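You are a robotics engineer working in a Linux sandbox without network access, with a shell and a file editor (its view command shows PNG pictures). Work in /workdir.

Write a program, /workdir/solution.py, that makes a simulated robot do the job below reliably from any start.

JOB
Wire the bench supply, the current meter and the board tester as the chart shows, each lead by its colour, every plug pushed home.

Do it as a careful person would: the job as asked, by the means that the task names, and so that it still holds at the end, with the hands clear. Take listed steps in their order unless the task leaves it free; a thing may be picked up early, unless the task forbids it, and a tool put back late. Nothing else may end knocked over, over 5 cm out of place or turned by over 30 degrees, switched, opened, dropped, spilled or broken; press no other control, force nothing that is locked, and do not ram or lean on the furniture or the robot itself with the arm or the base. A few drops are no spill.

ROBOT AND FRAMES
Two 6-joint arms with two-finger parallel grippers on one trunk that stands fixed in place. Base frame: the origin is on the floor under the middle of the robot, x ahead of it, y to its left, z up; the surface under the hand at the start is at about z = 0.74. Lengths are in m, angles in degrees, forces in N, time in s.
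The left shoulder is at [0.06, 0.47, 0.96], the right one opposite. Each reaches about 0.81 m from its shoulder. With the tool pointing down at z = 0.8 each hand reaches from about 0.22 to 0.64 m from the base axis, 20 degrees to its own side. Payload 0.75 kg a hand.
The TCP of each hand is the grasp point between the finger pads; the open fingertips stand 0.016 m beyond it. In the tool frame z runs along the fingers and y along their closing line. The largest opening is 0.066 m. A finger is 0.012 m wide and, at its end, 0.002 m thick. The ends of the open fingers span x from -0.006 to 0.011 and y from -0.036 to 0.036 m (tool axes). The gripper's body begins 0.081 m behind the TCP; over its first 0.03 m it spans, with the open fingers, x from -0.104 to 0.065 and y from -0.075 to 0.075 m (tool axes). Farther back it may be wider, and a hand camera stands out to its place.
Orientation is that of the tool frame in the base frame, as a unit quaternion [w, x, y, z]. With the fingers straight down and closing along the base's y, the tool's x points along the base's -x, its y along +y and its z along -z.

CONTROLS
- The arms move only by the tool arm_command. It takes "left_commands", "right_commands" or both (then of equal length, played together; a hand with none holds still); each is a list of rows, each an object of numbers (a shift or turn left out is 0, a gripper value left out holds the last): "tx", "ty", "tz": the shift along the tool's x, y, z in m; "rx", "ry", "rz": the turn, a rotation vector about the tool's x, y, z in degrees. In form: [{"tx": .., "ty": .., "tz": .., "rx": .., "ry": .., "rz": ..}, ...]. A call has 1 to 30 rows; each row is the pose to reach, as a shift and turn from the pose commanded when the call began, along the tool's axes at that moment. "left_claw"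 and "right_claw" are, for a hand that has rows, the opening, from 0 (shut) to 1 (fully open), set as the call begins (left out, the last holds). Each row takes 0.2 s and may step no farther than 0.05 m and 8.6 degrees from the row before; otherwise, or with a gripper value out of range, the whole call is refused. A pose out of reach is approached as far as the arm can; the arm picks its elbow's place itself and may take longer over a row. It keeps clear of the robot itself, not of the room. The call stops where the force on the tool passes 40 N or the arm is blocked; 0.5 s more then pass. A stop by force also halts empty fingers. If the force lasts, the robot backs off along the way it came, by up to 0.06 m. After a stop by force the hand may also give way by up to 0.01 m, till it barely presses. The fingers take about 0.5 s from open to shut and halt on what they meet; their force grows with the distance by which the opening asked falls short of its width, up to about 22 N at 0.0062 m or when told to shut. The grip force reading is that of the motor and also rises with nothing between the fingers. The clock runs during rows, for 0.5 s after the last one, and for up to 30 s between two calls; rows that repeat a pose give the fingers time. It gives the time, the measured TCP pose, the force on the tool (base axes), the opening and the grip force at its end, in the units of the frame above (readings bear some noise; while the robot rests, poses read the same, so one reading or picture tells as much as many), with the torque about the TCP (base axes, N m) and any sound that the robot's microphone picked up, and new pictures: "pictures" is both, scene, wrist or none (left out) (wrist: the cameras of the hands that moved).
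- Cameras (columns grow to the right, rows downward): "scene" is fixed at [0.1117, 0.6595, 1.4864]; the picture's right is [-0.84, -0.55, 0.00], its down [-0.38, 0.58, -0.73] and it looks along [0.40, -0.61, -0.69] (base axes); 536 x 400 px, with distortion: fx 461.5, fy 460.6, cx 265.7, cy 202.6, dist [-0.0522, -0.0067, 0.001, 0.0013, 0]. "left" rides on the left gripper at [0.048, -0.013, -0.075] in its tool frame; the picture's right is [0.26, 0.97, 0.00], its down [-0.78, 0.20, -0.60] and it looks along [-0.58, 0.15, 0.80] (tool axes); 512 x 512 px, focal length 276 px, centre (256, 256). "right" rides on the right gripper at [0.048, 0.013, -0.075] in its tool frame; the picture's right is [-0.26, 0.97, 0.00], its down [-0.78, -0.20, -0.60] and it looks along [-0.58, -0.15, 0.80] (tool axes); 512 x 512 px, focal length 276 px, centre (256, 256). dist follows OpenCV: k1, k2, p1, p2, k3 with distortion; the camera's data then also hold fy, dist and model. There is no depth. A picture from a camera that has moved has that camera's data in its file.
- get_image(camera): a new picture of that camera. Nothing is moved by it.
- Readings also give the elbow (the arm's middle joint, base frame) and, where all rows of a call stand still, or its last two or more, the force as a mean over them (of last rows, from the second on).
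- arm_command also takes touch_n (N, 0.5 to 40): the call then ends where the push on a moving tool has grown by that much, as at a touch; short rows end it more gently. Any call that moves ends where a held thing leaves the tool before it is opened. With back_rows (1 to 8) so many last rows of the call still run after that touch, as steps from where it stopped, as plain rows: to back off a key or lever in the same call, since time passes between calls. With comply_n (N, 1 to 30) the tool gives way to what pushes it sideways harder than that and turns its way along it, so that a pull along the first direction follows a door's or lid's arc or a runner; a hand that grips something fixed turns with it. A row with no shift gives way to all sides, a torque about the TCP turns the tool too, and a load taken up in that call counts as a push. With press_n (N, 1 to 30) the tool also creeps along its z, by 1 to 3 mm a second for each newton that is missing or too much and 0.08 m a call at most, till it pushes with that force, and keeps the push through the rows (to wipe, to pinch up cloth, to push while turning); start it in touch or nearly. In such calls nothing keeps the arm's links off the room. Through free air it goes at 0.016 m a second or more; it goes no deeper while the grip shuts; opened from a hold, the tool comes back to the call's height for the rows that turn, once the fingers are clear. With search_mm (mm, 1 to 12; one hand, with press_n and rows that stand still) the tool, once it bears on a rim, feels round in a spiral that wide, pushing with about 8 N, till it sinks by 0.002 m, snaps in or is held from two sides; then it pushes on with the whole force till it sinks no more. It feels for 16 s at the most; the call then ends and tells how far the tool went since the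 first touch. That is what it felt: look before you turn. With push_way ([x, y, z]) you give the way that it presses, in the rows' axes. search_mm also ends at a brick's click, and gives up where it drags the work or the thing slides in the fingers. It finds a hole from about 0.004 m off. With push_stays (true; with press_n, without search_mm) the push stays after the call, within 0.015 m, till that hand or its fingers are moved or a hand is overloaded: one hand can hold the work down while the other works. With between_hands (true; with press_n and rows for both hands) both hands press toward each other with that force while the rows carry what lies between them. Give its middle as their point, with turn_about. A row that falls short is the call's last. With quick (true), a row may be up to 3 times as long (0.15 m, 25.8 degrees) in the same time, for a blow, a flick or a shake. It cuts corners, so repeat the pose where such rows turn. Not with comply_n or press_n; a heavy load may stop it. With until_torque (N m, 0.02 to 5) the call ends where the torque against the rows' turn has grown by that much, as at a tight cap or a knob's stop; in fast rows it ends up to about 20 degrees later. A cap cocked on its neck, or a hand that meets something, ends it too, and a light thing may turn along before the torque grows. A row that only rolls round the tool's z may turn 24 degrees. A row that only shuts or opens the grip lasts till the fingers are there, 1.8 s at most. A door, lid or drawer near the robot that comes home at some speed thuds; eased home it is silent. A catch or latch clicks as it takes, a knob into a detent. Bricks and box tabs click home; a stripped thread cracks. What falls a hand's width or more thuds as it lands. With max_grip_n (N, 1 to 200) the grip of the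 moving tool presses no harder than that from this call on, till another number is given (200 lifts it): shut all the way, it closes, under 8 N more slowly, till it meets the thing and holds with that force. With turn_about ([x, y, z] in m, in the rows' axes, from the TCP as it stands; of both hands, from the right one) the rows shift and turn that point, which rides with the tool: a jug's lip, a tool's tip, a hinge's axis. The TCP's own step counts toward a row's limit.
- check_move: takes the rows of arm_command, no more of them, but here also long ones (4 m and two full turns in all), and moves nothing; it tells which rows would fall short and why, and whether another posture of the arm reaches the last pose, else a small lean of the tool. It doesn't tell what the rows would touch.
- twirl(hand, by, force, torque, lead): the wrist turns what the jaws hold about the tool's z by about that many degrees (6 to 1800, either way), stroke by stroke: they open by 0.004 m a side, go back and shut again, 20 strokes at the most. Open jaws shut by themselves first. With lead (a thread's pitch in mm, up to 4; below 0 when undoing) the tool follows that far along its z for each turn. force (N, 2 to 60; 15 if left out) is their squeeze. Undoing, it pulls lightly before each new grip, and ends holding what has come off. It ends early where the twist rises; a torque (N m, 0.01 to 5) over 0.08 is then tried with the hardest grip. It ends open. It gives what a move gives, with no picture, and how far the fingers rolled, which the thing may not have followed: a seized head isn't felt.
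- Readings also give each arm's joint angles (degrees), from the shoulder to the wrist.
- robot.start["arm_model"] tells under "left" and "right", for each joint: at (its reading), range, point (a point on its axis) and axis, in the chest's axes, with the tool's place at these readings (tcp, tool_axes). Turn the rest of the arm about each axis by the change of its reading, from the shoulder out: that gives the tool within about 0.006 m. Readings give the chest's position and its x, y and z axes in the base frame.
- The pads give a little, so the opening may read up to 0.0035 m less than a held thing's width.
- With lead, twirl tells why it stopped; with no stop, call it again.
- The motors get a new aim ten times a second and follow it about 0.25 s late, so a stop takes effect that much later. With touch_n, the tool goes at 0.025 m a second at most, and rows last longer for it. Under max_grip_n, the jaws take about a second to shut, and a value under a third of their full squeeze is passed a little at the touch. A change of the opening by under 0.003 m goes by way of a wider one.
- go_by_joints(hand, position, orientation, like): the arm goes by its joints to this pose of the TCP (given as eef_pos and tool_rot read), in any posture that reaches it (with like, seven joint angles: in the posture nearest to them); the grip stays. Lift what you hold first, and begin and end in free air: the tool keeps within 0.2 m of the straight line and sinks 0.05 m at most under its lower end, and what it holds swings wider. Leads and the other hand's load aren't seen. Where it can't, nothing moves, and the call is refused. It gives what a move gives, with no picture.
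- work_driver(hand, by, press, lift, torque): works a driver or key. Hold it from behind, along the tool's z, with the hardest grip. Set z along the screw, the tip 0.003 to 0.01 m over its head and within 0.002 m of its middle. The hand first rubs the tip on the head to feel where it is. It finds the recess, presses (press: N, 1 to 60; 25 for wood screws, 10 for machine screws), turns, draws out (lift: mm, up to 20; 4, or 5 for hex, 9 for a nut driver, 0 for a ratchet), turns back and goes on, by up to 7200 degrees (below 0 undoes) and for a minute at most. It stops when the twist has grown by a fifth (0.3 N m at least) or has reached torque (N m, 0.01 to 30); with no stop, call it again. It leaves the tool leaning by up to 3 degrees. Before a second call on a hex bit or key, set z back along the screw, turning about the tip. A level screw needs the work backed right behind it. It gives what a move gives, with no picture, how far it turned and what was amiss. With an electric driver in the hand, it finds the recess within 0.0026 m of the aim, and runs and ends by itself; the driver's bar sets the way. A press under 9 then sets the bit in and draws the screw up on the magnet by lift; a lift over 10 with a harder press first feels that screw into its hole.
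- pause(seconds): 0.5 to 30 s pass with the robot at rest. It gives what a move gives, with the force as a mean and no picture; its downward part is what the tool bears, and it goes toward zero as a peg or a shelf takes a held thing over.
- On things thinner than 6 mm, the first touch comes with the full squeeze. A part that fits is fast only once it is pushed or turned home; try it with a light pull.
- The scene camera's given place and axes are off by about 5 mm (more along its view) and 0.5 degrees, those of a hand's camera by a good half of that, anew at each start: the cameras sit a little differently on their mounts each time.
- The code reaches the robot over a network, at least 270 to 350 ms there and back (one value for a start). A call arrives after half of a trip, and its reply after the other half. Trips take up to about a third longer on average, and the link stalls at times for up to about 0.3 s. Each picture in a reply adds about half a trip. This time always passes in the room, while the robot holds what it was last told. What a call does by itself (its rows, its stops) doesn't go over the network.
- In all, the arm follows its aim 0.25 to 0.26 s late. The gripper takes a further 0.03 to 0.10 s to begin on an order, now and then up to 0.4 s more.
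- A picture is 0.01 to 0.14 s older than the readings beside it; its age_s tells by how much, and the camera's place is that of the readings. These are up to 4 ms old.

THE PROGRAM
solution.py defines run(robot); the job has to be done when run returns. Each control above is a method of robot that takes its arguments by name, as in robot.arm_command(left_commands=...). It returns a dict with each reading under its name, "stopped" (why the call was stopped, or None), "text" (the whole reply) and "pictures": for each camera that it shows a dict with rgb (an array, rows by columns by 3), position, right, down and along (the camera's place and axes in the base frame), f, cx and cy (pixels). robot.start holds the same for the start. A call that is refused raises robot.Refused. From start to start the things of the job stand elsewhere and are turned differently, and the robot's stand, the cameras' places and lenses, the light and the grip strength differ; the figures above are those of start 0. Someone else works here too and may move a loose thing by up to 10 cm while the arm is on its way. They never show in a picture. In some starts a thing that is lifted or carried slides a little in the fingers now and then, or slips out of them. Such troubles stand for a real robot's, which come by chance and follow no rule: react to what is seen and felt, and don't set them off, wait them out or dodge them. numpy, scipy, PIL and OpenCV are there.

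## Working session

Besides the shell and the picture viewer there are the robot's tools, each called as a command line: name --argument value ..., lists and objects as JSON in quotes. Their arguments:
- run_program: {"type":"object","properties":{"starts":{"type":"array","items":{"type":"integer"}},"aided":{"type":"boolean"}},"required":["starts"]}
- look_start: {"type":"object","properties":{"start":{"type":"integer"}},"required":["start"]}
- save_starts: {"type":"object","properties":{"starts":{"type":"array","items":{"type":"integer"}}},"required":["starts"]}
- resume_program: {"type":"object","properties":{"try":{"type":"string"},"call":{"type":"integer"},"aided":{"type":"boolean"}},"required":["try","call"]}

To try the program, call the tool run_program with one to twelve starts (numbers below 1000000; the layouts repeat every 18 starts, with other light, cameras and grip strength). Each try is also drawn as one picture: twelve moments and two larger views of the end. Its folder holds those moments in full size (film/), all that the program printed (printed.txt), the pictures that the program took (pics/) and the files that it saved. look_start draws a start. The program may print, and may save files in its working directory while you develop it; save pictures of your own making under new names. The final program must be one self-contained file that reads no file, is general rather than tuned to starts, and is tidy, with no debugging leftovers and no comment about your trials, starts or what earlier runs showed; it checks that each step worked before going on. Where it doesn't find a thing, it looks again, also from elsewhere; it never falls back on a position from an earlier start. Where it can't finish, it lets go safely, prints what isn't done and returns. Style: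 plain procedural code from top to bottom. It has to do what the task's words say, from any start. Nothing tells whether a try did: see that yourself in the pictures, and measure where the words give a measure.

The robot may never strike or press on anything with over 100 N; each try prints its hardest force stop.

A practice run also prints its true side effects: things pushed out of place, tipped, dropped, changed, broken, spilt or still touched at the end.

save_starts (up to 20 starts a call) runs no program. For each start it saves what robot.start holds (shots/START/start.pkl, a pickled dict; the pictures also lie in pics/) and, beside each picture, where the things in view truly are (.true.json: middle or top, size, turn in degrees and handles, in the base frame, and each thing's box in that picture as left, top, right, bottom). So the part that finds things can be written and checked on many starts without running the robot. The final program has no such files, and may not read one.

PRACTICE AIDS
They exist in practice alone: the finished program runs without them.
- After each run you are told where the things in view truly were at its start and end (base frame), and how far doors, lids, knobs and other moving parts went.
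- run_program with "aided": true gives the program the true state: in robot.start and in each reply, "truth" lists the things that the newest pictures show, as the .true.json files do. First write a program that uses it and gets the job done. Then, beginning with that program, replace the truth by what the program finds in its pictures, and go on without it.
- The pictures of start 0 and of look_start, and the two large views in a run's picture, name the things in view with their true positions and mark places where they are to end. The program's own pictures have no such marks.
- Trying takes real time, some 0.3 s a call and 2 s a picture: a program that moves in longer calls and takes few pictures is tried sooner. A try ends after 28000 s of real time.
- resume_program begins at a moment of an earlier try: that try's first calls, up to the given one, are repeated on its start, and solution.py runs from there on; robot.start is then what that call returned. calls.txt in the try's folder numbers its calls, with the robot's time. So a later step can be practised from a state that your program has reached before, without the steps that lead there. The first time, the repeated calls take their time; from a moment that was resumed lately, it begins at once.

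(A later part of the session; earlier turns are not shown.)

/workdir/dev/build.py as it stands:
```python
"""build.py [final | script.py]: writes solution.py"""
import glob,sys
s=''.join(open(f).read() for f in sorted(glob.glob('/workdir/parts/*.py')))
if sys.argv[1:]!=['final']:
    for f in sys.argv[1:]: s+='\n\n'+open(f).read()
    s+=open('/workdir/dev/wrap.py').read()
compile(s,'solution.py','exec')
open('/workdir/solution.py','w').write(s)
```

```bash
cd /workdir; cat > dev/t95.py <<'EOF'
"""pushes within insert that ended without a snap"""
import glob,re
n=0
for f in sorted(glob.glob('runs/02[0-9]_*/events.txt')):
    T=[l for l in open(f).read().split('\n') if re.match(r'\d+ +[a-z!R]',l)]
    for i,l in enumerate(T):
        m=re.match(r'(\d+) +take (\w+-\w+)',l)
        if m: sock=m[2]
        m=re.match(r'(\d+) +insert +-> (\w+)',l)
        if m: res=m[2]
        m=re.match(r'(\d+)     push +-> ([-\d.]+)',l)
        if m and 'measure_held' in T[i-1]:
            n+=1
            if 'snap' not in T[i+1]:
                print(f.split('/')[1].replace('start',''),m[1],sock[:9],m[2],res,'|',' | '.join(re.sub(r'\s+',' ',re.sub(r'^\d+ +|measure_held +->','',x))[:58] for x in T[i+1:i+3]))
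print(n)
EOF
python3 dev/t95.py
```

```text
020_19 213 red-meter 7.0 True |  True 54/0.65 58/0.75 [ 1.7 -0.3 4.5] [ 1.2 -9.2 -0.4] |  False 53/0.34 89/0.47 [0. 0. 0.] [0. 0. 0.]
020_19 234 red-meter 13.5 True |  False 58/0.47 58/0.49 [0. 0. 0.] [0. 0. 0.] | make_fast red-meter -> False 
020_19 500 yellow-te 3.3 True |  True 72/0.76 [-0.8 0.2 0.5] [ 0.6 0.9 -0.7] |  True 75/0.95 [ 0.3 -0.2 -0.2] [-0.6 -0.4 -0.3]
020_19 518 yellow-te 2.8 True |  True 71/0.77 [-0.8 0.2 0.6] [ 0.6 0.9 -0. ] |  True 74/0.88 [ 0.5 -0.1 -0.3] [-0.6 -0.3 -0.2]
020_19 534 yellow-te 16.3 True |  True 70/0.88 [-0.9 0.2 0.6] [ 1.5 -1.1 -0.3] | make_fast yellow-tester -> False 
021_64 159 red-meter 10.7 True |  True 51/0.81 [-0.1 -0. -0.2] [-0.2 -0.8 0. ] | make_fast red-meter -> False 
021_64 407 white-tes 3.7 True |  True 97/0.89 [-1.8 0.2 0.2] [-0.4 9.6 -1.5] |  True 100/1.00 [ 0.5 -0.2 -0.3] [-0.6 -0.6 -0.4]
021_68 310 white-tes 2.5 True |  True 99/0.94 [-1.2 -0. -0.4] [-0.5 7.6 -2.2] |  True 109/0.81 [1. 0.1 0.7] [ 0.4 -7.2 2. ]
021_68 326 white-tes 1.9 True |  True 107/0.76 [-0.3 0.1 0.1] [ 0.5 -0.1 0.2] |  True 99/0.99 [-0.5 -0.3 -0.8] [-1.2 6.4 -2.2]
022_76 106 red-suppl 1.8 False |  True 77/0.93 [-1.1 -0.2 -1.1] [ 0.1 -14.1 1.1] | put_down -> None [(463.2,113.5,747.0 h-85 t0)]
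022_81 172 black-sup 2.6 True |  True 73/0.79 [-0.3 -0.2 -0.4] [0.2 2.6 0.8] |  True 74/0.92 [-0. 0.1 -0.2] [-0. 1.1 0.5]
022_81 186 black-sup 15.0 True |  True 77/0.72 [0.2 0.2 0.1] [ 0.3 -6.8 0.3] | make_fast black-supply -> False 
022_81 297 black-tes 1.0 True |  True 62/0.80 [0.1 0. 0. ] [ 0.1 0.5 -0.3] |  True 61/0.81 [-0.1 -0.1 -0. ] [-0.2 -0.4 -0. ]
022_81 353 white-sup 0.5 True |  True 107/0.90 [-0.4 0.1 0.2] [ 0. 0.1 -0.1] |  True 106/0.86 [ 0.1 -0. 0. ] [-0.1 0.1 0.1]
022_81 369 white-sup 1.3 True |  True 109/0.88 [ 0.2 0. -0.2] [ 0.6 -2.8 0.5] |  True 108/0.82 [-0.3 -0. 0.3] [-0.8 1.3 -0.6]
022_89 356 white-tes 5.2 False |  True 132/0.57 145/0.51 [-2.9 0. 3.2] [-0.2 -6.9 -1.8] | put_down -> None [(353.1,-171.2,744.4 h-30 t0)]
022_89 465 white-tes 12.8 False | make_fast white-tester -> False  | inspect white-tester -> None 129/0.33 139/0.30 131/0.30 10
022_89 985 white-tes 3.5 False |  False 85/0.57 114/0.48 [0. 0. 0.] [0. 0. 0.] |  True 104/0.57 101/0.64 [ 0.3 0.4 -0.4] [-2.2 2. -2.7]
022_89 1000 white-tes 13.2 False | make_fast white-tester -> False  | inspect white-tester -> None 129/0.32 135/0.21 131/0.23 13
023_117 270 black-tes 15.6 True |  True 80/0.55 80/0.56 [ 1.3 -0.3 2.5] [ -3.9 -18.8 1.9] |  True 74/0.77 [-1.9 0.6 -0.5] [ 0.7 12.7 -0.4]
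023_117 294 black-tes 5.1 True |  True 68/0.57 70/0.56 [-0.8 0.3 0.5] [ 2. 1.2 -0.4] |  True 66/0.76 [-1. -0.2 -0.7] [-0.4 5.5 -1.3]
024_189 353 black-tes 0.6 False |  False 68/0.46 65/0.49 [0. 0. 0.] [0. 0. 0.] |  True 67/0.81 [-0. -0. 0.] [-0.3 0.3 -0.1]
024_189 370 black-tes 0.5 False |  True 72/0.64 72/0.62 [1.3 0.3 0.3] [ 0.8 -5.6 1.7] |  True 70/0.77 [-0.8 -0.2 -0.4] [-0.2 4. -1.1]
024_189 386 black-tes -5.2 False |  True 72/0.60 73/0.59 [1.4 0.2 0. ] [-1.2 -5.4 1.5] | put_down -> None [(367.2,-223.6,746.4 h0 t0)]
024_189 414 black-tes -1.0 False |  True 63/0.65 65/0.65 [1. 0.1 0.1] [-2.9 -6.1 1. ] |  True 60/0.86 [-1. -0.1 -0.6] [ 0.2 7.7 -0.9]
024_189 427 black-tes -1.0 False |  True 60/0.64 61/0.66 [ 0.5 -0.1 -0.2] [ 1. -1.6 -0.2] |  True 59/0.86 [-0.1 0.1 -0.1] [0.2 1.1 0.1]
024_189 442 black-tes -0.5 False |  True 59/0.65 60/0.66 [ 0.2 -0. -0.1] [ 1. -0.5 -0. ] | put_down -> None [(364.6,-199.4,746.4 h35 t0)]
024_189 472 black-tes 0.6 False |  True 63/0.66 63/0.67 [-0.1 -0.1 -0. ] [-1.2 0.3 -0.6] |  True 63/0.84 [-0. -0. 0.] [-0.2 0.1 -0.1]
024_189 486 black-tes 1.4 False |  True 63/0.66 66/0.66 [-0.1 -0. 0.3] [-0.9 -0.4 -0.2] |  True 64/0.82 [-0. 0.1 0.1] [ 0. -0.4 0.1]
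024_189 500 black-tes 0.2 False |  True 64/0.67 63/0.67 [-0.2 -0. 0.1] [-0.4 1. -0.2] | put_down -> None [(366.6,-199.5,746.4 h30 t0)]
024_189 598 yellow-me 13.8 False |  True 63/0.59 76/0.56 [ 1.1 -0.2 3.2] [ 3.8 -24. -2.8] | put_down -> None [(380.6,161.9,746.4 h0 t0)]
024_189 637 yellow-me 15.5 True |  True 69/0.71 [ 0.3 0.1 -0.2] [ 0.2 -1. 0.2] | make_fast yellow-meter -> False 
024_189 1235 black-tes 0.4 False |  True 63/0.67 66/0.67 [ 1.1 -0.3 -1.7] [ 0.9 2.3 -0.1] |  True 65/0.79 [-0.2 0.2 0.9] [ 0.1 -3.3 0.8]
024_189 1249 black-tes 1.0 False |  True 66/0.75 [-0.1 -0.1 -0.7] [-0.3 3.4 -0.5] |  True 67/0.78 [0. 0.2 0.9] [ 0.2 -3.8 0.8]
024_189 1262 black-tes 1.6 False |  True 68/0.71 [ 0.6 -0. 0.1] [ 0. -2.7 0.4] | put_down -> None [(382.2,-183.6,746.4 h-30 t0)]
024_189 1289 black-tes 1.7 False |  True 59/0.56 59/0.56 [ 1.2 0.2 -0.3] [-0.4 -1. 0.9] |  True 54/0.79 [-1.4 -0. -0.7] [ 0.1 5.8 -0.7]
024_189 1303 black-tes 0.9 False |  True 49/0.72 [-0.6 -0.3 -0.6] [ 0.2 4.9 -1.4] |  True 50/0.68 57/0.62 [ 0.5 -0.1 0.4] [-1.2 -3.9 0.2]
024_189 1317 black-tes 1.2 False |  True 55/0.65 56/0.62 [0.2 0.1 0.4] [-0.3 -1.4 0.4] | put_down -> None [(412.2,-223.6,746.4 h-30 t0)]
024_189 1344 black-tes 0.7 False |  True 73/0.78 [-0.2 -0.1 -1.1] [-0.2 4.7 -1. ] |  True 76/0.82 [0.2 0. 0.6] [ 0.1 -3.3 0.4]
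024_189 1357 black-tes 1.2 False |  True 77/0.77 [ 0.9 -0.2 0.2] [-0.7 -5. 0.4] |  True 75/0.83 [-0.2 -0. -0.3] [-0.1 2.3 -0.4]
024_189 1370 black-tes 1.5 False |  True 74/0.80 [-0.5 -0. -0.8] [-0.4 5.5 -0.8] | put_down -> None [(382.2,-183.6,746.4 h-85 t0)]
024_189 1396 black-tes 0.5 False |  True 67/0.70 [ 1.1 -0. 0.1] [-0.1 -4.1 0.5] |  True 66/0.81 [-0.7 0. -0.3] [ 0.1 3.4 -0.6]
024_189 1409 black-tes 0.5 False |  True 69/0.69 70/0.71 [ 1.7 -0.1 -0.4] [ 0.2 -6. 1.2] |  True 64/0.89 [-0.9 -0.1 -0.2] [ 0.2 4.6 -1.1]
024_189 1422 black-tes 1.7 False |  True 66/0.72 [0.8 0. 0.4] [-0.1 -5.2 0.9] | put_down -> None [(322.2,-203.6,746.4 h0 t0)]
024_189 1448 black-tes 13.3 False |  True 61/0.61 78/0.63 [ 4.2 -0.2 1. ] [ -3.5 -22.1 2.4] |  True 71/0.66 66/0.86 [-3.2 0.4 0.4] [ 1.1 16.5 -1.3]
024_189 1471 black-tes 2.3 False |  True 61/0.72 [-0. -0.1 0.5] [ 0.5 -0.2 -0.3] |  True 61/0.79 [-0.5 0. -0.1] [0.1 0.6 0. ]
024_189 1485 black-tes 0.3 False |  True 66/0.67 67/0.71 [1.6 0. 0.4] [ 1.1 -7.1 1.1] | put_down -> None [(412.2,-224.1,746.4 h-30 t0)]
024_189 1868 black-tes 0.3 False |  True 66/0.76 [1. 0.1 0.2] [ 0.1 -0.4 0.3] |  True 64/0.79 [-0.6 -0. -0.3] [-0.6 1. -0.2]
024_189 1880 black-tes 0.8 False |  True 64/0.74 [1. 0.1 0.3] [ 0.1 -2.7 0.6] |  True 66/0.86 [-0.9 -0. -0.3] [-0.3 2.2 -0.4]
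024_189 1892 black-tes 1.0 False |  True 68/0.67 67/0.70 [ 1.7 -0. 0.3] [ 1.1 -6.2 1.1] | put_down -> None [(412.2,-244.1,746.5 h0 t0)]
024_189 1942 black-tes 0.9 False |  True 59/0.74 [ 0.5 -0.1 0.2] [ 0. -0.5 -0.2] |  True 58/0.73 [-0.5 -0. -0.2] [-0.4 0.6 0. ]
024_189 1954 black-tes 1.1 False |  True 61/0.68 62/0.70 [ 1.2 0.1 -0.1] [ 1.4 -2.1 0.8] |  True 61/0.72 [-0.6 -0.1 -0.1] [-0.4 0.5 -0.3]
024_189 1966 black-tes 1.1 False |  True 64/0.69 65/0.70 [ 1.7 -0. 0. ] [ 0.5 -5.1 1.1] | put_down -> None [(382.2,-203.5,746.5 h-30 t0)]
025_181 453 yellow-te 16.4 True |  True 62/0.89 [-1.4 0.2 0.2] [ 0.8 3.2 -0.3] | make_fast yellow-tester -> False 
025_183 169 black-tes 1.9 True |  True 61/0.72 [0.6 0. 0. ] [ 0.2 -0.3 0.1] |  True 64/0.83 [-0.4 -0.1 -0.1] [ 0.1 -0.3 0.1]
025_269 163 white-sup 0.7 True |  True 101/0.99 [-0.5 -0.2 0.3] [-0.3 -0. -0.8] |  True 108/0.90 [ 0.3 0.1 -0.3] [-0.6 -2.1 -0.7]
025_269 175 white-sup 1.1 True |  True 108/1.00 [-0.3 -0.1 0.2] [ 0. 0.1 -0.2] |  True 108/0.95 [ 0.1 0.1 -0.1] [ 0.1 -0.1 0. ]
026_12 111 black-sup 17.0 False |  True 78/0.84 [ 1.2 -0.1 1.7] [ -0.8 -16. 1.1] | ! pop 
776
```

```bash
cd /workdir; python3 dev/build.py; rm -rf /tmp/parts_027; cp -r parts /tmp/parts_027
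```

```text
(no output)
```

run_program --starts '[270,271,272,273,274,275,276,277,278,279,280,281]'

```text
start 270: the program ran to its end; ended at 1112 s after 459 calls; force stops 0; side effects: none; picture: runs/027_start270/film.png
truly, at the start (base frame, m): yellow patch lead middle [0.312, 0.059, 0.742]; yellow patch plug middle [0.327, 0.293, 0.746], turned -4.0 degrees; yellow patch plug middle [0.297, -0.174, 0.746], turned -4.0 degrees; blue patch lead middle [0.269, 0.053, 0.743]; blue patch plug middle [0.289, 0.221, 0.746], turned -7.0 degrees; blue patch plug middle [0.25, -0.115, 0.746], turned -7.0 degrees; white patch lead middle [0.344, -0.078, 0.742]; white patch plug middle [0.344, 0.091, 0.744], turned 0.0 degrees; white patch plug middle [0.344, -0.246, 0.744], turned 0.0 degrees; red patch lead middle [0.398, 0.149, 0.743]; red patch plug middle [0.435, 0.317, 0.746], turned -12.0 degrees; red patch plug middle [0.361, -0.019, 0.746], turned -12.0 degrees; black patch lead middle [0.438, -0.079, 0.743]; black patch plug middle [0.456, 0.092, 0.746], turned -6.0 degrees; black patch plug middle [0.42, -0.25, 0.746], turned -6.0 degrees; black spacer middle [0.299, -0.353, 0.757], turned -90.0 degrees
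truly, at the end (base frame, m): yellow patch lead middle [0.394, 0.04, 0.767]; yellow patch plug middle [0.479, 0.21, 0.784], turned -90.0 degrees; yellow patch plug middle [0.479, -0.13, 0.784], turned 90.0 degrees; blue patch lead middle [0.398, 0.203, 0.77]; blue patch plug middle [0.476, 0.3, 0.784], turned -90.0 degrees; blue patch plug middle [0.476, 0.108, 0.784], turned 90.0 degrees; white patch lead middle [0.399, -0.122, 0.768]; white patch plug middle [0.476, -0.026, 0.784], turned -90.0 degrees; white patch plug middle [0.476, -0.22, 0.784], turned 90.0 degrees; red patch lead middle [0.398, 0.159, 0.767]; red patch plug middle [0.479, 0.255, 0.784], turned -90.0 degrees; red patch plug middle [0.479, 0.064, 0.784], turned 90.0 degrees; black patch lead middle [0.4, -0.077, 0.766]; black patch plug middle [0.479, 0.02, 0.784], turned -90.0 degrees; black patch plug middle [0.479, -0.175, 0.784], turned 90.0 degrees; reel spindle middle [0.275, -0.395, 0.776], turned -90.0 degrees
All five leads are plugged home.
snapped 10 calls 460 cpu 83

start 271: the program ran to its end; ended at 1161 s after 482 calls; force stops 0; side effects: none; picture: runs/027_start271/film.png
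truly, at the start (base frame, m): yellow patch lead middle [0.274, -0.129, 0.743]; yellow patch plug middle [0.286, 0.102, 0.747], turned 0.0 degrees; yellow patch plug middle [0.243, -0.359, 0.746], turned -7.0 degrees; blue patch lead middle [0.297, 0.079, 0.743]; blue patch plug middle [0.302, 0.247, 0.746], turned -1.0 degrees; blue patch plug middle [0.288, -0.089, 0.747], turned 2.0 degrees; white patch lead middle [0.339, -0.162, 0.743]; white patch plug middle [0.388, -0.004, 0.745], turned -30.0 degrees; white patch plug middle [0.336, -0.329, 0.744], turned 5.0 degrees; red patch lead middle [0.368, -0.081, 0.743]; red patch plug middle [0.36, 0.091, 0.746], turned 4.0 degrees; red patch plug middle [0.373, -0.253, 0.746], turned 2.0 degrees; black patch lead middle [0.419, -0.195, 0.743]; black patch plug middle [0.433, -0.024, 0.746], turned -5.0 degrees; black patch plug middle [0.405, -0.367, 0.746], turned -5.0 degrees; red toe clamp middle [0.345, -0.456, 0.757], turned -90.0 degrees
truly, at the end (base frame, m): yellow patch lead middle [0.404, -0.069, 0.769]; yellow patch plug middle [0.479, 0.11, 0.784], turned -90.0 degrees; yellow patch plug middle [0.479, -0.23, 0.784], turned 90.0 degrees; blue patch lead middle [0.401, 0.096, 0.765]; blue patch plug middle [0.476, 0.2, 0.784], turned -89.0 degrees; white patch lead middle [0.399, -0.221, 0.769]; white patch plug middle [0.475, -0.126, 0.784], turned -90.0 degrees; white patch plug middle [0.475, -0.32, 0.784], turned 90.0 degrees; red patch lead middle [0.4, 0.059, 0.762]; red patch plug middle [0.479, 0.155, 0.784], turned -90.0 degrees; red patch plug middle [0.479, -0.036, 0.784], turned 90.0 degrees; black patch lead middle [0.4, -0.176, 0.766]; black patch plug middle [0.479, -0.08, 0.784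], turned -90.0 degrees; black patch plug middle [0.479, -0.275, 0.784], turned 90.0 degrees; black spacer middle [0.253, -0.453, 0.757], turned -90.0 degrees; black spacer middle [0.299, -0.453, 0.757], turned -90.0 degrees
All five leads are plugged home.
snapped 10 calls 483 cpu 78

start 272: the program ran to its end; ended at 1149 s after 471 calls; force stops 0; side effects: none; picture: runs/027_start272/film.png
truly, at the start (base frame, m): yellow patch lead middle [0.288, 0.161, 0.742]; yellow patch plug middle [0.302, 0.395, 0.746], turned -3.0 degrees; yellow patch plug middle [0.274, -0.072, 0.746], turned -3.0 degrees; blue patch lead middle [0.324, 0.045, 0.743]; blue patch plug middle [0.313, 0.214, 0.746], turned 4.0 degrees; blue patch plug middle [0.334, -0.123, 0.746], turned 3.0 degrees; white patch lead middle [0.384, -0.099, 0.742]; white patch plug middle [0.36, 0.068, 0.744], turned 8.0 degrees; white patch plug middle [0.407, -0.266, 0.744], turned 8.0 degrees; red patch lead middle [0.408, 0.073, 0.743]; red patch plug middle [0.414, 0.246, 0.746], turned -2.0 degrees; red patch plug middle [0.402, -0.099, 0.746], turned -2.0 degrees; black patch lead middle [0.497, -0.022, 0.743]; black patch plug middle [0.512, 0.15, 0.746], turned -5.0 degrees; black patch plug middle [0.481, -0.193, 0.746], turned -5.0 degrees; black spacer middle [0.349, -0.353, 0.757], turned -90.0 degrees
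truly, at the end (base frame, m): yellow patch lead middle [0.444, 0.041, 0.768]; yellow patch plug middle [0.529, 0.21, 0.784], turned -90.0 degrees; yellow patch plug middle [0.529, -0.13, 0.784], turned 90.0 degrees; blue patch lead middle [0.449, 0.203, 0.768]; blue patch plug middle [0.526, 0.3, 0.784], turned -90.0 degrees; blue patch plug middle [0.526, 0.108, 0.784], turned 91.0 degrees; white patch lead middle [0.449, -0.121, 0.768]; white patch plug middle [0.526, -0.026, 0.784], turned -90.0 degrees; white patch plug middle [0.526, -0.22, 0.784], turned 90.0 degrees; red patch lead middle [0.449, 0.159, 0.767]; red patch plug middle [0.529, 0.255, 0.784], turned -89.0 degrees; red patch plug middle [0.529, 0.064, 0.784], turned 90.0 degrees; black patch lead middle [0.45, -0.076, 0.766]; black patch plug middle [0.529, 0.02, 0.784], turned -90.0 degrees; black patch plug middle [0.529, -0.175, 0.784], turned 90.0 degrees; reel spindle middle [0.325, -0.395, 0.776], turned -90.0 degrees
All five leads are plugged home.
snapped 10 calls 472 cpu 87

start 273: the program ran to its end; ended at 1261 s after 525 calls; force stops 0; side effects: none; picture: runs/027_start273/film.png
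truly, at the start (base frame, m): yellow patch lead middle [0.36, 0.053, 0.742]; yellow patch plug middle [0.296, 0.277, 0.746], turned 16.0 degrees; yellow patch plug middle [0.425, -0.172, 0.746], turned 15.0 degrees; blue patch lead middle [0.374, 0.184, 0.743]; blue patch plug middle [0.393, 0.352, 0.746], turned -7.0 degrees; blue patch plug middle [0.353, 0.017, 0.746], turned -7.0 degrees; white patch lead middle [0.373, -0.039, 0.744]; white patch plug middle [0.384, 0.129, 0.744], turned -4.0 degrees; white patch plug middle [0.369, -0.207, 0.744], turned -2.0 degrees; red patch lead middle [0.444, 0.173, 0.743]; red patch plug middle [0.476, 0.343, 0.746], turned -11.0 degrees; red patch plug middle [0.412, 0.004, 0.746], turned -11.0 degrees; black patch lead middle [0.482, 0.009, 0.743]; black patch plug middle [0.493, 0.181, 0.746], turned -4.0 degrees; black patch plug middle [0.471, -0.163, 0.746], turned -4.0 degrees; black spacer middle [0.349, -0.353, 0.757], turned -90.0 degrees
truly, at the end (base frame, m): yellow patch lead middle [0.448, 0.037, 0.764]; yellow patch plug middle [0.529, 0.21, 0.784], turned -103.0 degrees; blue patch lead middle [0.449, 0.191, 0.77]; blue patch plug middle [0.526, 0.3, 0.784], turned -89.0 degrees; blue patch plug middle [0.526, 0.108, 0.784], turned 90.0 degrees; white patch lead middle [0.452, -0.116, 0.766]; red patch lead middle [0.448, 0.159, 0.767]; red patch plug middle [0.529, 0.255, 0.784], turned -90.0 degrees; red patch plug middle [0.529, 0.064, 0.784], turned 90.0 degrees; reel spindle middle [0.325, -0.395, 0.776], turned -90.0 degrees; black spacer middle [0.303, -0.353, 0.757], turned -90.0 degrees; brass thumb nut middle [0.303, -0.439, 0.754], turned -90.0 degrees; black spacer middle [0.349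, -0.353, 0.757], turned -90.0 degrees; brass thumb nut middle [0.353, -0.439, 0.754], turned -90.0 degrees; red toe clamp middle [0.395, -0.356, 0.757], turned -90.0 degrees; red toe clamp middle [0.395, -0.428, 0.757], turned -90.0 degrees
All five leads are plugged home.
snapped 10 calls 526 cpu 94

start 274: the program ran to its end; ended at 1105 s after 461 calls; force stops 0; side effects: none; picture: runs/027_start274/film.png
truly, at the start (base frame, m): yellow patch lead middle [0.309, 0.184, 0.742]; yellow patch plug middle [0.31, 0.418, 0.746], turned 0.0 degrees; yellow patch plug middle [0.308, -0.05, 0.746], turned 0.0 degrees; blue patch lead middle [0.334, 0.177, 0.743]; blue patch plug middle [0.324, 0.346, 0.746], turned 3.0 degrees; blue patch plug middle [0.343, 0.009, 0.746], turned 3.0 degrees; white patch lead middle [0.386, -0.056, 0.742]; white patch plug middle [0.379, 0.113, 0.744], turned 2.0 degrees; white patch plug middle [0.392, -0.224, 0.744], turned 2.0 degrees; red patch lead middle [0.463, 0.229, 0.743]; red patch plug middle [0.504, 0.397, 0.746], turned -14.0 degrees; red patch plug middle [0.421, 0.062, 0.746], turned -14.0 degrees; black patch lead middle [0.455, 0.027, 0.743]; black patch plug middle [0.495, 0.195, 0.746], turned -13.0 degrees; black patch plug middle [0.415, -0.14, 0.746], turned -13.0 degrees; black spacer middle [0.303, -0.303, 0.757], turned -90.0 degrees
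truly, at the end (base frame, m): yellow patch lead middle [0.443, 0.091, 0.769]; yellow patch plug middle [0.529, 0.26, 0.784], turned -90.0 degrees; yellow patch plug middle [0.529, -0.08, 0.784], turned 90.0 degrees; blue patch lead middle [0.448, 0.252, 0.769]; blue patch plug middle [0.526, 0.35, 0.784], turned -90.0 degrees; blue patch plug middle [0.526, 0.158, 0.784], turned 90.0 degrees; white patch lead middle [0.449, -0.071, 0.769]; white patch plug middle [0.526, 0.024, 0.784], turned -90.0 degrees; white patch plug middle [0.525, -0.17, 0.784], turned 90.0 degrees; red patch lead middle [0.449, 0.21, 0.766]; red patch plug middle [0.529, 0.305, 0.784], turned -90.0 degrees; red patch plug middle [0.529, 0.114, 0.784], turned 90.0 degrees; black patch lead middle [0.449, -0.026, 0.767]; black patch plug middle [0.529, 0.07, 0.784], turned -90.0 degrees; black patch plug middle [0.529, -0.125, 0.784], turned 90.0 degrees; reel spindle middle [0.325, -0.345, 0.776], turned -90.0 degrees
All five leads are plugged home.
snapped 10 calls 462 cpu 91

start 275: the program ran to its end; ended at 1205 s after 518 calls; force stops 0; side effects: none; picture: runs/027_start275/film.png
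truly, at the start (base frame, m): yellow patch lead middle [0.254, -0.076, 0.742]; yellow patch plug middle [0.225, 0.156, 0.746], turned 7.0 degrees; yellow patch plug middle [0.283, -0.308, 0.746], turned 7.0 degrees; blue patch lead middle [0.308, 0.057, 0.743]; blue patch plug middle [0.336, 0.224, 0.746], turned -10.0 degrees; blue patch plug middle [0.281, -0.11, 0.746], turned -7.0 degrees; white patch lead middle [0.355, -0.13, 0.742]; white patch plug middle [0.338, 0.038, 0.744], turned 6.0 degrees; white patch plug middle [0.375, -0.298, 0.744], turned 6.0 degrees; red patch lead middle [0.388, 0.045, 0.745]; red patch plug middle [0.428, 0.211, 0.746], turned -11.0 degrees; red patch plug middle [0.371, -0.127, 0.746], turned -5.0 degrees; black patch lead middle [0.422, -0.035, 0.743]; black patch plug middle [0.412, 0.137, 0.746], turned 3.0 degrees; black patch plug middle [0.433, -0.206, 0.746], turned 3.0 degrees; black spacer middle [0.299, -0.403, 0.757], turned -90.0 degrees
truly, at the end (base frame, m): yellow patch lead middle [0.393, -0.009, 0.769]; yellow patch plug middle [0.479, 0.16, 0.784], turned -90.0 degrees; yellow patch plug middle [0.479, -0.18, 0.784], turned 90.0 degrees; blue patch lead middle [0.398, 0.153, 0.771]; blue patch plug middle [0.476, 0.25, 0.784], turned -90.0 degrees; white patch lead middle [0.399, -0.171, 0.769]; white patch plug middle [0.475, -0.27, 0.784], turned 90.0 degrees; red patch lead middle [0.399, 0.11, 0.769]; red patch plug middle [0.479, 0.205, 0.784], turned -90.0 degrees; black patch lead middle [0.399, -0.125, 0.767]; black patch plug middle [0.479, -0.225, 0.784], turned 89.0 degrees; reel spindle middle [0.275, -0.445, 0.776], turned -90.0 degrees; black spacer middle [0.299, -0.403, 0.757],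 turned -90.0 degrees; black spacer middle [0.253, -0.403, 0.757], turned -90.0 degrees; red toe clamp middle [0.345, -0.406, 0.757], turned -90.0 degrees; brass thumb nut middle [0.303, -0.489, 0.754], turned -90.0 degrees
All five leads are plugged home.
snapped 10 calls 519 cpu 86

start 276: the program ran to its end; ended at 1066 s after 456 calls; force stops 0; side effects: none; picture: runs/027_start276/film.png
truly, at the start (base frame, m): yellow patch lead middle [0.259, 0.045, 0.742]; yellow patch plug middle [0.294, 0.276, 0.746], turned -9.0 degrees; yellow patch plug middle [0.224, -0.187, 0.746], turned -9.0 degrees; blue patch lead middle [0.358, -0.012, 0.743]; blue patch plug middle [0.339, 0.156, 0.746], turned 7.0 degrees; blue patch plug middle [0.378, -0.18, 0.746], turned 7.0 degrees; white patch lead middle [0.314, -0.161, 0.742]; white patch plug middle [0.318, 0.007, 0.744], turned -1.0 degrees; white patch plug middle [0.311, -0.33, 0.744], turned -1.0 degrees; red patch lead middle [0.483, 0.2, 0.743]; red patch plug middle [0.536, 0.363, 0.746], turned -13.0 degrees; red patch plug middle [0.457, 0.027, 0.746], turned -13.0 degrees; black patch lead middle [0.418, -0.013, 0.743]; black patch plug middle [0.421, 0.159, 0.746], turned -1.0 degrees; black patch plug middle [0.415, -0.185, 0.746], turned -1.0 degrees; black spacer middle [0.299, -0.403, 0.757], turned -90.0 degrees
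truly, at the end (base frame, m): yellow patch lead middle [0.394, -0.01, 0.768]; yellow patch plug middle [0.479, 0.16, 0.784], turned -90.0 degrees; yellow patch plug middle [0.479, -0.18, 0.784], turned 90.0 degrees; blue patch lead middle [0.398, 0.152, 0.768]; blue patch plug middle [0.476, 0.25, 0.784], turned -89.0 degrees; blue patch plug middle [0.476, 0.058, 0.784], turned 91.0 degrees; white patch lead middle [0.399, -0.172, 0.769]; white patch plug middle [0.475, -0.076, 0.784], turned -90.0 degrees; white patch plug middle [0.475, -0.27, 0.784], turned 90.0 degrees; red patch lead middle [0.399, 0.116, 0.765]; red patch plug middle [0.479, 0.205, 0.784], turned -90.0 degrees; red patch plug middle [0.479, 0.014, 0.784], turned 90.0 degrees; black patch lead middle [0.399, -0.124, 0.767]; black patch plug middle [0.479, -0.03, 0.784], turned -90.0 degrees; black patch plug middle [0.479, -0.225, 0.784], turned 90.0 degrees; reel spindle middle [0.275, -0.445, 0.776], turned -90.0 degrees
All five leads are plugged home.
snapped 10 calls 457 cpu 76

start 277: the program ran to its end; ended at 1178 s after 505 calls; force stops 2, the hardest at 40 N; side effects: none; picture: runs/027_start277/film.png
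truly, at the start (base frame, m): yellow patch lead middle [0.269, -0.065, 0.742]; yellow patch plug middle [0.257, 0.169, 0.746], turned 3.0 degrees; yellow patch plug middle [0.281, -0.298, 0.746], turned 3.0 degrees; blue patch lead middle [0.292, 0.04, 0.743]; blue patch plug middle [0.316, 0.206, 0.746], turned -8.0 degrees; blue patch plug middle [0.267, -0.127, 0.746], turned -9.0 degrees; white patch lead middle [0.365, -0.051, 0.742]; white patch plug middle [0.404, 0.113, 0.744], turned -14.0 degrees; white patch plug middle [0.325, -0.215, 0.744], turned -14.0 degrees; red patch lead middle [0.41, 0.128, 0.743]; red patch plug middle [0.394, 0.299, 0.746], turned 0.0 degrees; red patch plug middle [0.396, -0.045, 0.746], turned 0.0 degrees; black patch lead middle [0.428, -0.166, 0.743]; black patch plug middle [0.457, 0.004, 0.746], turned -10.0 degrees; black patch plug middle [0.398, -0.336, 0.746], turned -10.0 degrees; scrap tray middle [0.385, 0.4, 0.749], turned -90.0 degrees
truly, at the end (base frame, m): yellow patch lead middle [0.394, -0.009, 0.769]; yellow patch plug middle [0.479, 0.16, 0.784], turned -90.0 degrees; blue patch lead middle [0.398, 0.153, 0.769]; blue patch plug middle [0.476, 0.25, 0.784], turned -90.0 degrees; blue patch plug middle [0.476, 0.058, 0.784], turned 90.0 degrees; white patch lead middle [0.4, -0.168, 0.769]; white patch plug middle [0.475, -0.076, 0.784], turned -90.0 degrees; white patch plug middle [0.475, -0.27, 0.784], turned 89.0 degrees; red patch lead middle [0.397, 0.106, 0.766]; red patch plug middle [0.479, 0.205, 0.784], turned -90.0 degrees; red patch plug middle [0.479, 0.014, 0.784], turned 90.0 degrees; black patch lead middle [0.399, -0.126, 0.767]; black patch plug middle [0.479, -0.03, 0.784],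 turned -90.0 degrees; black patch plug middle [0.479, -0.225, 0.784], turned 90.0 degrees; reel spindle middle [0.275, -0.445, 0.776], turned -90.0 degrees; black spacer middle [0.253, -0.403, 0.757], turned -90.0 degrees
All five leads are plugged home.
snapped 10 calls 506 cpu 81

start 278: the program ran to its end; ended at 1080 s after 453 calls; force stops 0; side effects: none; picture: runs/027_start278/film.png
truly, at the start (base frame, m): yellow patch lead middle [0.288, -0.045, 0.743]; yellow patch plug middle [0.304, 0.186, 0.746], turned -4.0 degrees; yellow patch plug middle [0.266, -0.275, 0.746], turned -7.0 degrees; blue patch lead middle [0.268, 0.043, 0.743]; blue patch plug middle [0.273, 0.21, 0.746], turned -3.0 degrees; blue patch plug middle [0.266, -0.124, 0.746], turned 0.0 degrees; white patch lead middle [0.348, -0.017, 0.742]; white patch plug middle [0.354, 0.152, 0.744], turned -2.0 degrees; white patch plug middle [0.343, -0.185, 0.744], turned -2.0 degrees; red patch lead middle [0.374, 0.078, 0.743]; red patch plug middle [0.351, 0.249, 0.746], turned 7.0 degrees; red patch plug middle [0.392, -0.093, 0.746], turned 7.0 degrees; black patch lead middle [0.449, -0.069, 0.743]; black patch plug middle [0.441, 0.104, 0.746], turned 3.0 degrees; black patch plug middle [0.457, -0.241, 0.746], turned 3.0 degrees; red toe clamp middle [0.345, -0.406, 0.757], turned -90.0 degrees
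truly, at the end (base frame, m): yellow patch lead middle [0.394, -0.01, 0.767]; yellow patch plug middle [0.479, 0.16, 0.784], turned -90.0 degrees; yellow patch plug middle [0.479, -0.18, 0.784], turned 90.0 degrees; blue patch lead middle [0.398, 0.153, 0.772]; blue patch plug middle [0.476, 0.25, 0.785], turned -90.0 degrees; blue patch plug middle [0.476, 0.058, 0.784], turned 91.0 degrees; white patch lead middle [0.399, -0.171, 0.769]; white patch plug middle [0.475, -0.076, 0.784], turned -90.0 degrees; white patch plug middle [0.475, -0.27, 0.784], turned 90.0 degrees; red patch lead middle [0.398, 0.108, 0.767]; red patch plug middle [0.479, 0.205, 0.784], turned -90.0 degrees; red patch plug middle [0.479, 0.014, 0.784], turned 90.0 degrees; black patch lead middle [0.399, -0.126, 0.766]; black patch plug middle [0.479, -0.03, 0.784], turned -90.0 degrees; black patch plug middle [0.479, -0.225, 0.784], turned 90.0 degrees; reel spindle middle [0.275, -0.445, 0.776], turned -90.0 degrees
All five leads are plugged home.
snapped 10 calls 454 cpu 80

start 279: the program ran to its end; ended at 1111 s after 471 calls; force stops 0; side effects: none; picture: runs/027_start279/film.png
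truly, at the start (base frame, m): yellow patch lead middle [0.271, 0.049, 0.742]; yellow patch plug middle [0.257, 0.281, 0.746], turned 4.0 degrees; yellow patch plug middle [0.286, -0.184, 0.746], turned 3.0 degrees; blue patch lead middle [0.257, 0.011, 0.744]; blue patch plug middle [0.258, 0.181, 0.746], turned 0.0 degrees; blue patch plug middle [0.252, -0.159, 0.746], turned -3.0 degrees; white patch lead middle [0.312, -0.16, 0.742]; white patch plug middle [0.349, 0.004, 0.744], turned -13.0 degrees; white patch plug middle [0.275, -0.325, 0.744], turned -13.0 degrees; red patch lead middle [0.38, 0.073, 0.744]; red patch plug middle [0.392, 0.245, 0.746], turned -3.0 degrees; red patch plug middle [0.372, -0.099, 0.746], turned -1.0 degrees; black patch lead middle [0.373, 0.011, 0.743]; black patch plug middle [0.329, 0.178, 0.746], turned 15.0 degrees; black patch plug middle [0.416, -0.156, 0.746], turned 15.0 degrees; black spacer middle [0.299, -0.403, 0.757], turned -90.0 degrees
truly, at the end (base frame, m): yellow patch lead middle [0.394, -0.01, 0.767]; yellow patch plug middle [0.479, 0.16, 0.784], turned -90.0 degrees; blue patch lead middle [0.398, 0.153, 0.77]; blue patch plug middle [0.476, 0.25, 0.784], turned -90.0 degrees; white patch lead middle [0.399, -0.171, 0.769]; white patch plug middle [0.476, -0.27, 0.784], turned 90.0 degrees; red patch lead middle [0.399, 0.108, 0.766]; red patch plug middle [0.479, 0.205, 0.784], turned -90.0 degrees; black patch lead middle [0.399, -0.124, 0.767]; black patch plug middle [0.479, -0.225, 0.784], turned 89.0 degrees; reel spindle middle [0.275, -0.445, 0.776], turned -90.0 degrees; black spacer middle [0.299, -0.403, 0.757], turned -90.0 degrees; black spacer middle [0.253, -0.403, 0.757], turned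 -90.0 degrees; red toe clamp middle [0.345, -0.406, 0.757], turned -90.0 degrees; brass thumb nut middle [0.303, -0.489, 0.754], turned -90.0 degrees; brass thumb nut middle [0.253, -0.489, 0.754], turned -90.0 degrees
All five leads are plugged home.
snapped 10 calls 472 cpu 80

start 280: the program ran to its end; ended at 1082 s after 440 calls; force stops 0; side effects: none; picture: runs/027_start280/film.png
truly, at the start (base frame, m): yellow patch lead middle [0.209, 0.108, 0.742]; yellow patch plug middle [0.208, 0.341, 0.746], turned 0.0 degrees; yellow patch plug middle [0.21, -0.127, 0.746], turned 0.0 degrees; blue patch lead middle [0.319, 0.114, 0.743]; blue patch plug middle [0.328, 0.284, 0.746], turned -8.0 degrees; blue patch plug middle [0.28, -0.051, 0.746], turned -8.0 degrees; white patch lead middle [0.287, -0.035, 0.742]; white patch plug middle [0.304, 0.133, 0.744], turned -6.0 degrees; white patch plug middle [0.27, -0.203, 0.744], turned -6.0 degrees; red patch lead middle [0.405, 0.063, 0.743]; red patch plug middle [0.399, 0.235, 0.746], turned -1.0 degrees; red patch plug middle [0.435, -0.106, 0.746], turned 15.0 degrees; black patch lead middle [0.406, -0.038, 0.744]; black patch plug middle [0.422, 0.134, 0.746], turned -2.0 degrees; black patch plug middle [0.387, -0.209, 0.746], turned -6.0 degrees; scrap tray middle [0.385, 0.4, 0.749], turned -90.0 degrees
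truly, at the end (base frame, m): yellow patch lead middle [0.393, -0.009, 0.768]; yellow patch plug middle [0.479, 0.16, 0.784], turned -90.0 degrees; yellow patch plug middle [0.479, -0.18, 0.784], turned 90.0 degrees; blue patch lead middle [0.397, 0.151, 0.768]; blue patch plug middle [0.476, 0.25, 0.784], turned -90.0 degrees; blue patch plug middle [0.476, 0.058, 0.784], turned 91.0 degrees; white patch lead middle [0.399, -0.172, 0.769]; white patch plug middle [0.475, -0.076, 0.784], turned -90.0 degrees; white patch plug middle [0.475, -0.27, 0.784], turned 90.0 degrees; red patch lead middle [0.398, 0.108, 0.767]; red patch plug middle [0.479, 0.205, 0.784], turned -90.0 degrees; red patch plug middle [0.479, 0.014, 0.784], turned 90.0 degrees; black patch lead middle [0.399, -0.126, 0.767]; black patch plug middle [0.479, -0.03, 0.784], turned -90.0 degrees; black patch plug middle [0.479, -0.225, 0.784], turned 90.0 degrees; reel spindle middle [0.275, -0.445, 0.776], turned -90.0 degrees
All five leads are plugged home.
snapped 10 calls 441 cpu 75

start 281: the program ran to its end; ended at 1139 s after 475 calls; force stops 0; side effects: none; picture: runs/027_start281/film.png
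truly, at the start (base frame, m): yellow patch lead middle [0.229, -0.069, 0.742]; yellow patch plug middle [0.242, 0.164, 0.746], turned -3.0 degrees; yellow patch plug middle [0.217, -0.303, 0.746], turned -3.0 degrees; blue patch lead middle [0.282, 0.021, 0.743]; blue patch plug middle [0.303, 0.189, 0.746], turned -7.0 degrees; blue patch plug middle [0.26, -0.146, 0.746], turned -7.0 degrees; white patch lead middle [0.4, -0.063, 0.742]; white patch plug middle [0.408, 0.106, 0.744], turned -3.0 degrees; white patch plug middle [0.391, -0.231, 0.744], turned -3.0 degrees; red patch lead middle [0.392, 0.135, 0.743]; red patch plug middle [0.406, 0.306, 0.746], turned -3.0 degrees; red patch plug middle [0.385, -0.038, 0.746], turned -4.0 degrees; black patch lead middle [0.436, -0.154, 0.743]; black patch plug middle [0.449, 0.018, 0.746], turned -4.0 degrees; black patch plug middle [0.424, -0.326, 0.746], turned -4.0 degrees; black spacer middle [0.299, -0.403, 0.757], turned -90.0 degrees
truly, at the end (base frame, m): yellow patch lead middle [0.394, -0.009, 0.769]; yellow patch plug middle [0.479, 0.16, 0.784], turned -90.0 degrees; yellow patch plug middle [0.479, -0.18, 0.784], turned 90.0 degrees; blue patch lead middle [0.398, 0.153, 0.77]; blue patch plug middle [0.476, 0.25, 0.784], turned -90.0 degrees; blue patch plug middle [0.476, 0.058, 0.784], turned 90.0 degrees; white patch lead middle [0.399, -0.171, 0.768]; white patch plug middle [0.476, -0.076, 0.784], turned -90.0 degrees; white patch plug middle [0.476, -0.27, 0.784], turned 90.0 degrees; red patch lead middle [0.398, 0.107, 0.767]; red patch plug middle [0.479, 0.205, 0.784], turned -90.0 degrees; red patch plug middle [0.479, 0.014, 0.784], turned 90.0 degrees; black patch lead middle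 [0.4, -0.126, 0.766]; black patch plug middle [0.479, -0.03, 0.784], turned -90.0 degrees; black patch plug middle [0.479, -0.225, 0.784], turned 90.0 degrees; reel spindle middle [0.275, -0.445, 0.776], turned -90.0 degrees
All five leads are plugged home.
snapped 10 calls 476 cpu 78
```

```bash
cd /workdir; for s in $(seq 270 281); do echo -n "$s: "; python3 dev/ev.py 027_start$s | sed -E 's/[0-9]+ [a-z]+-[a-z]+ L?LPIp\* \| //g'; done
```

```text
270: bla,red,whi,yel,blu | 31 ~white LPDL-SLPDS | 72 ~red LPDLLPDS | 106 black-supp FLPDLLPIp* | 222 red-meter L-SLPIp* | 418 blue-meter L-SLPIp* | 
271: bla,red,whi,blu,yel | 30 ~white LPDS | 53 ~red LPDL-SLPDS | 307 blue-suppl LHFLPDLPIp* | 385 yellow-met LHFLFLPDLLPIp* | 433 yellow-tes L-SLPIp* | 
272: bla,red,whi,blu,yel | 33 ~white LPDS | 50 ~red LPDLLPDS | 87 black-supp FLPDLLPIp* | 178 red-supply LPI-DLLPIp* | 355 blue-meter LLHFLPDLPIp* | 
273: bla,red,whi,blu,yel | 35 ~yellow LPDS | 53 ~blue LPDS | 72 ~red LPDLLPDS | 110 black-supp LPI-DLPIp* | 160 black-test LLPIpp* | 245 red-meter LLLPIp* | 286 white-supp LPI-DLLPIp* | 404 blue-meter L-SLPIp* | 
274: red,bla,whi,blu,yel | 43 ~white LPDS | 62 ~black LPDLLPDS | 335 blue-meter LLHFLPDLPIp* | 
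275: bla,red,whi,blu,yel | 33 ~white LPDS | 50 ~red LPDLLPDS | 168 ~white LPDS | 188 red-supply LHFLPDLPI-DLPIp* | 346 blue-suppl LHFLPDLPIp* | 428 yellow-met FLPDLPIp* | 474 yellow-tes L-SLPIp* | 
276: red,bla,blu,whi,yel | 41 ~blue LPDS | 61 ~black LPDLLPDS | 91 red-supply FLHFLPDLPIp* | 136 red-meter FL-SLPIp* | 209 black-test LLHFLPDLPIp* | 
277: bla,red,whi,blu,yel | 37 ~white LPDS | 52 ~red LPDLLPDS | 86 black-supp FLPDLP-c-<stop>LPIp* | 329 blue-suppl LHFLPDLPIp* | 379 blue-meter L-SLPIp* | 412 yellow-met LP-c-<stop>LPIp* | 457 yellow-tes L-SLPIp* | 
278: bla,red,whi,yel,blu | 37 ~white LHLPDLLPDS | 71 ~red LPDLLPDS | 139 black-test FLLPIp* | 211 red-meter L-SLPIp* | 277 white-test L-SLPIp* | 344 yellow-tes L-SLPIp* | 
279: bla,red,whi,yel,blu | 37 ~white LPDS | 60 ~red LPDLLPDS | 97 black-supp LHFLPDLPIp* | 208 red-meter LLHFLPDLPIp* | 
280: red,bla,blu,whi,yel | 34 ~black LPDL-SLPDS | 167 black-test L-SLPIp* | 202 blue-suppl LHFLPDLPIp* | 339 yellow-met FLHFLPDLPIp* | 385 yellow-tes FLHFLPDLPIp* | 
281: bla,whi,red,blu,yel | 37 ~red LPDLLPDS | 70 ~white LPDLLPDS | 242 red-supply LHFLPDLPIp* | 297 red-meter L-SLPIp* | 430 yellow-tes FL-SLPIp* | 
```

```bash
cd /workdir; grep -n "force on the tool" runs/02[0-7]_*/events.txt | grep -v "024_start189\|025_start181" | cut -c1-150; python3 dev/ev.py 027_start277 100 125 | cut -c1-200
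```

```text
runs/020_start11/events.txt:40:102         !  stopped in row 1 (right hand): the force on the tool passed its limit at 40 N (the readings are from aft
runs/020_start15/events.txt:21:54         !  stopped in row 1 (right hand): the force on the tool passed its limit at 40 N (the readings are from afte
runs/020_start15/events.txt:54:117         !  stopped in row 1 (right hand): the force on the tool passed its limit at 40 N (the readings are from aft
runs/020_start35/events.txt:147:333       !  stopped in row 1 (right hand): the force on the tool passed its limit at 40 N (the readings are from afte
runs/020_start46/events.txt:101:230         !  stopped in row 1 (left hand): the force on the tool passed its limit at 40 N (the readings are from aft
runs/020_start46/events.txt:149:336         !  stopped in row 1 (right hand): the force on the tool passed its limit at 40 N (the readings are from af
runs/021_start56/events.txt:65:143         !  stopped in row 1 (right hand): the force on the tool passed its limit at 40 N (the readings are from aft
runs/021_start56/events.txt:152:343         !  stopped in row 1 (left hand): the force on the tool passed its limit at 40 N (the readings are from aft
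runs/022_start85/events.txt:150:360         !  stopped in row 1 (left hand): the force on the tool passed its limit at 40 N (the readings are from aft
runs/022_start89/events.txt:627:1911         !  stopped in row 1 (right hand): the force on the tool passed its limit at 40 N (the readings are from a
runs/024_start171/events.txt:40:96         !  stopped in row 1 (left hand): the force on the tool passed its limit at 40 N (the readings are from afte
runs/024_start179/events.txt:257:696         !  stopped in row 1 (left hand): the force on the tool passed its limit at 40 N (the readings are from af
runs/024_start179/events.txt:317:860       !  stopped in row 1 (right hand): the force on the tool passed its limit at 40 N (the readings are from aft
runs/024_start233/events.txt:22:73         !  stopped in row 1 (left hand): the force on the tool passed its limit at 40 N (the readings are from afte
runs/025_start183/events.txt:2036:381         !  stopped in row 1 (left hand): the force on the tool passed its limit at 40 N (the readings are from a
runs/027_start277/events.txt:49:109         !  stopped in row 1 (right hand): the force on the tool passed its limit at 40 N (the readings are from af
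runs/027_start277/events.txt:183:422         !  stopped in row 1 (left hand): the force on the tool passed its limit at 40 N (the readings are from af
101   take black-supply -> right p30 r0 direct
101     direct_grip  -> right p30 r0 direct
101     look_again (379.9,-32.0 h85) -> (373.9,-21.9 h102) 129/0.27 110/0.61 109/0.62 110/1.00
102     cable_beside  -> False
102     pick_up  -> False 135/0.98
109       close_on  -> False  gap 10.9 off [-0.8  1.   1.4]
109         !  stopped in row 1 (right hand): the force on the tool passed its limit at 40 N (the readings are from after the stop); the commanded pos
113     direct_grip  -> right p30 r0 direct
113     look_again (373.9,-21.9 h102) -> (372.8,-21.2 h103) 106/0.33 103/0.35 95/0.28 117/0.98
114     cable_beside  -> False
114     pick_up  -> True 135/0.97
120       close_on  -> True  gap 11.0 off [1.4 0.6 1.6]
122   insert  -> True
125     measure_held  -> True 66/1.00 [ 0.1 -0.2  0.6] [0.3 0.1 0.9]
```

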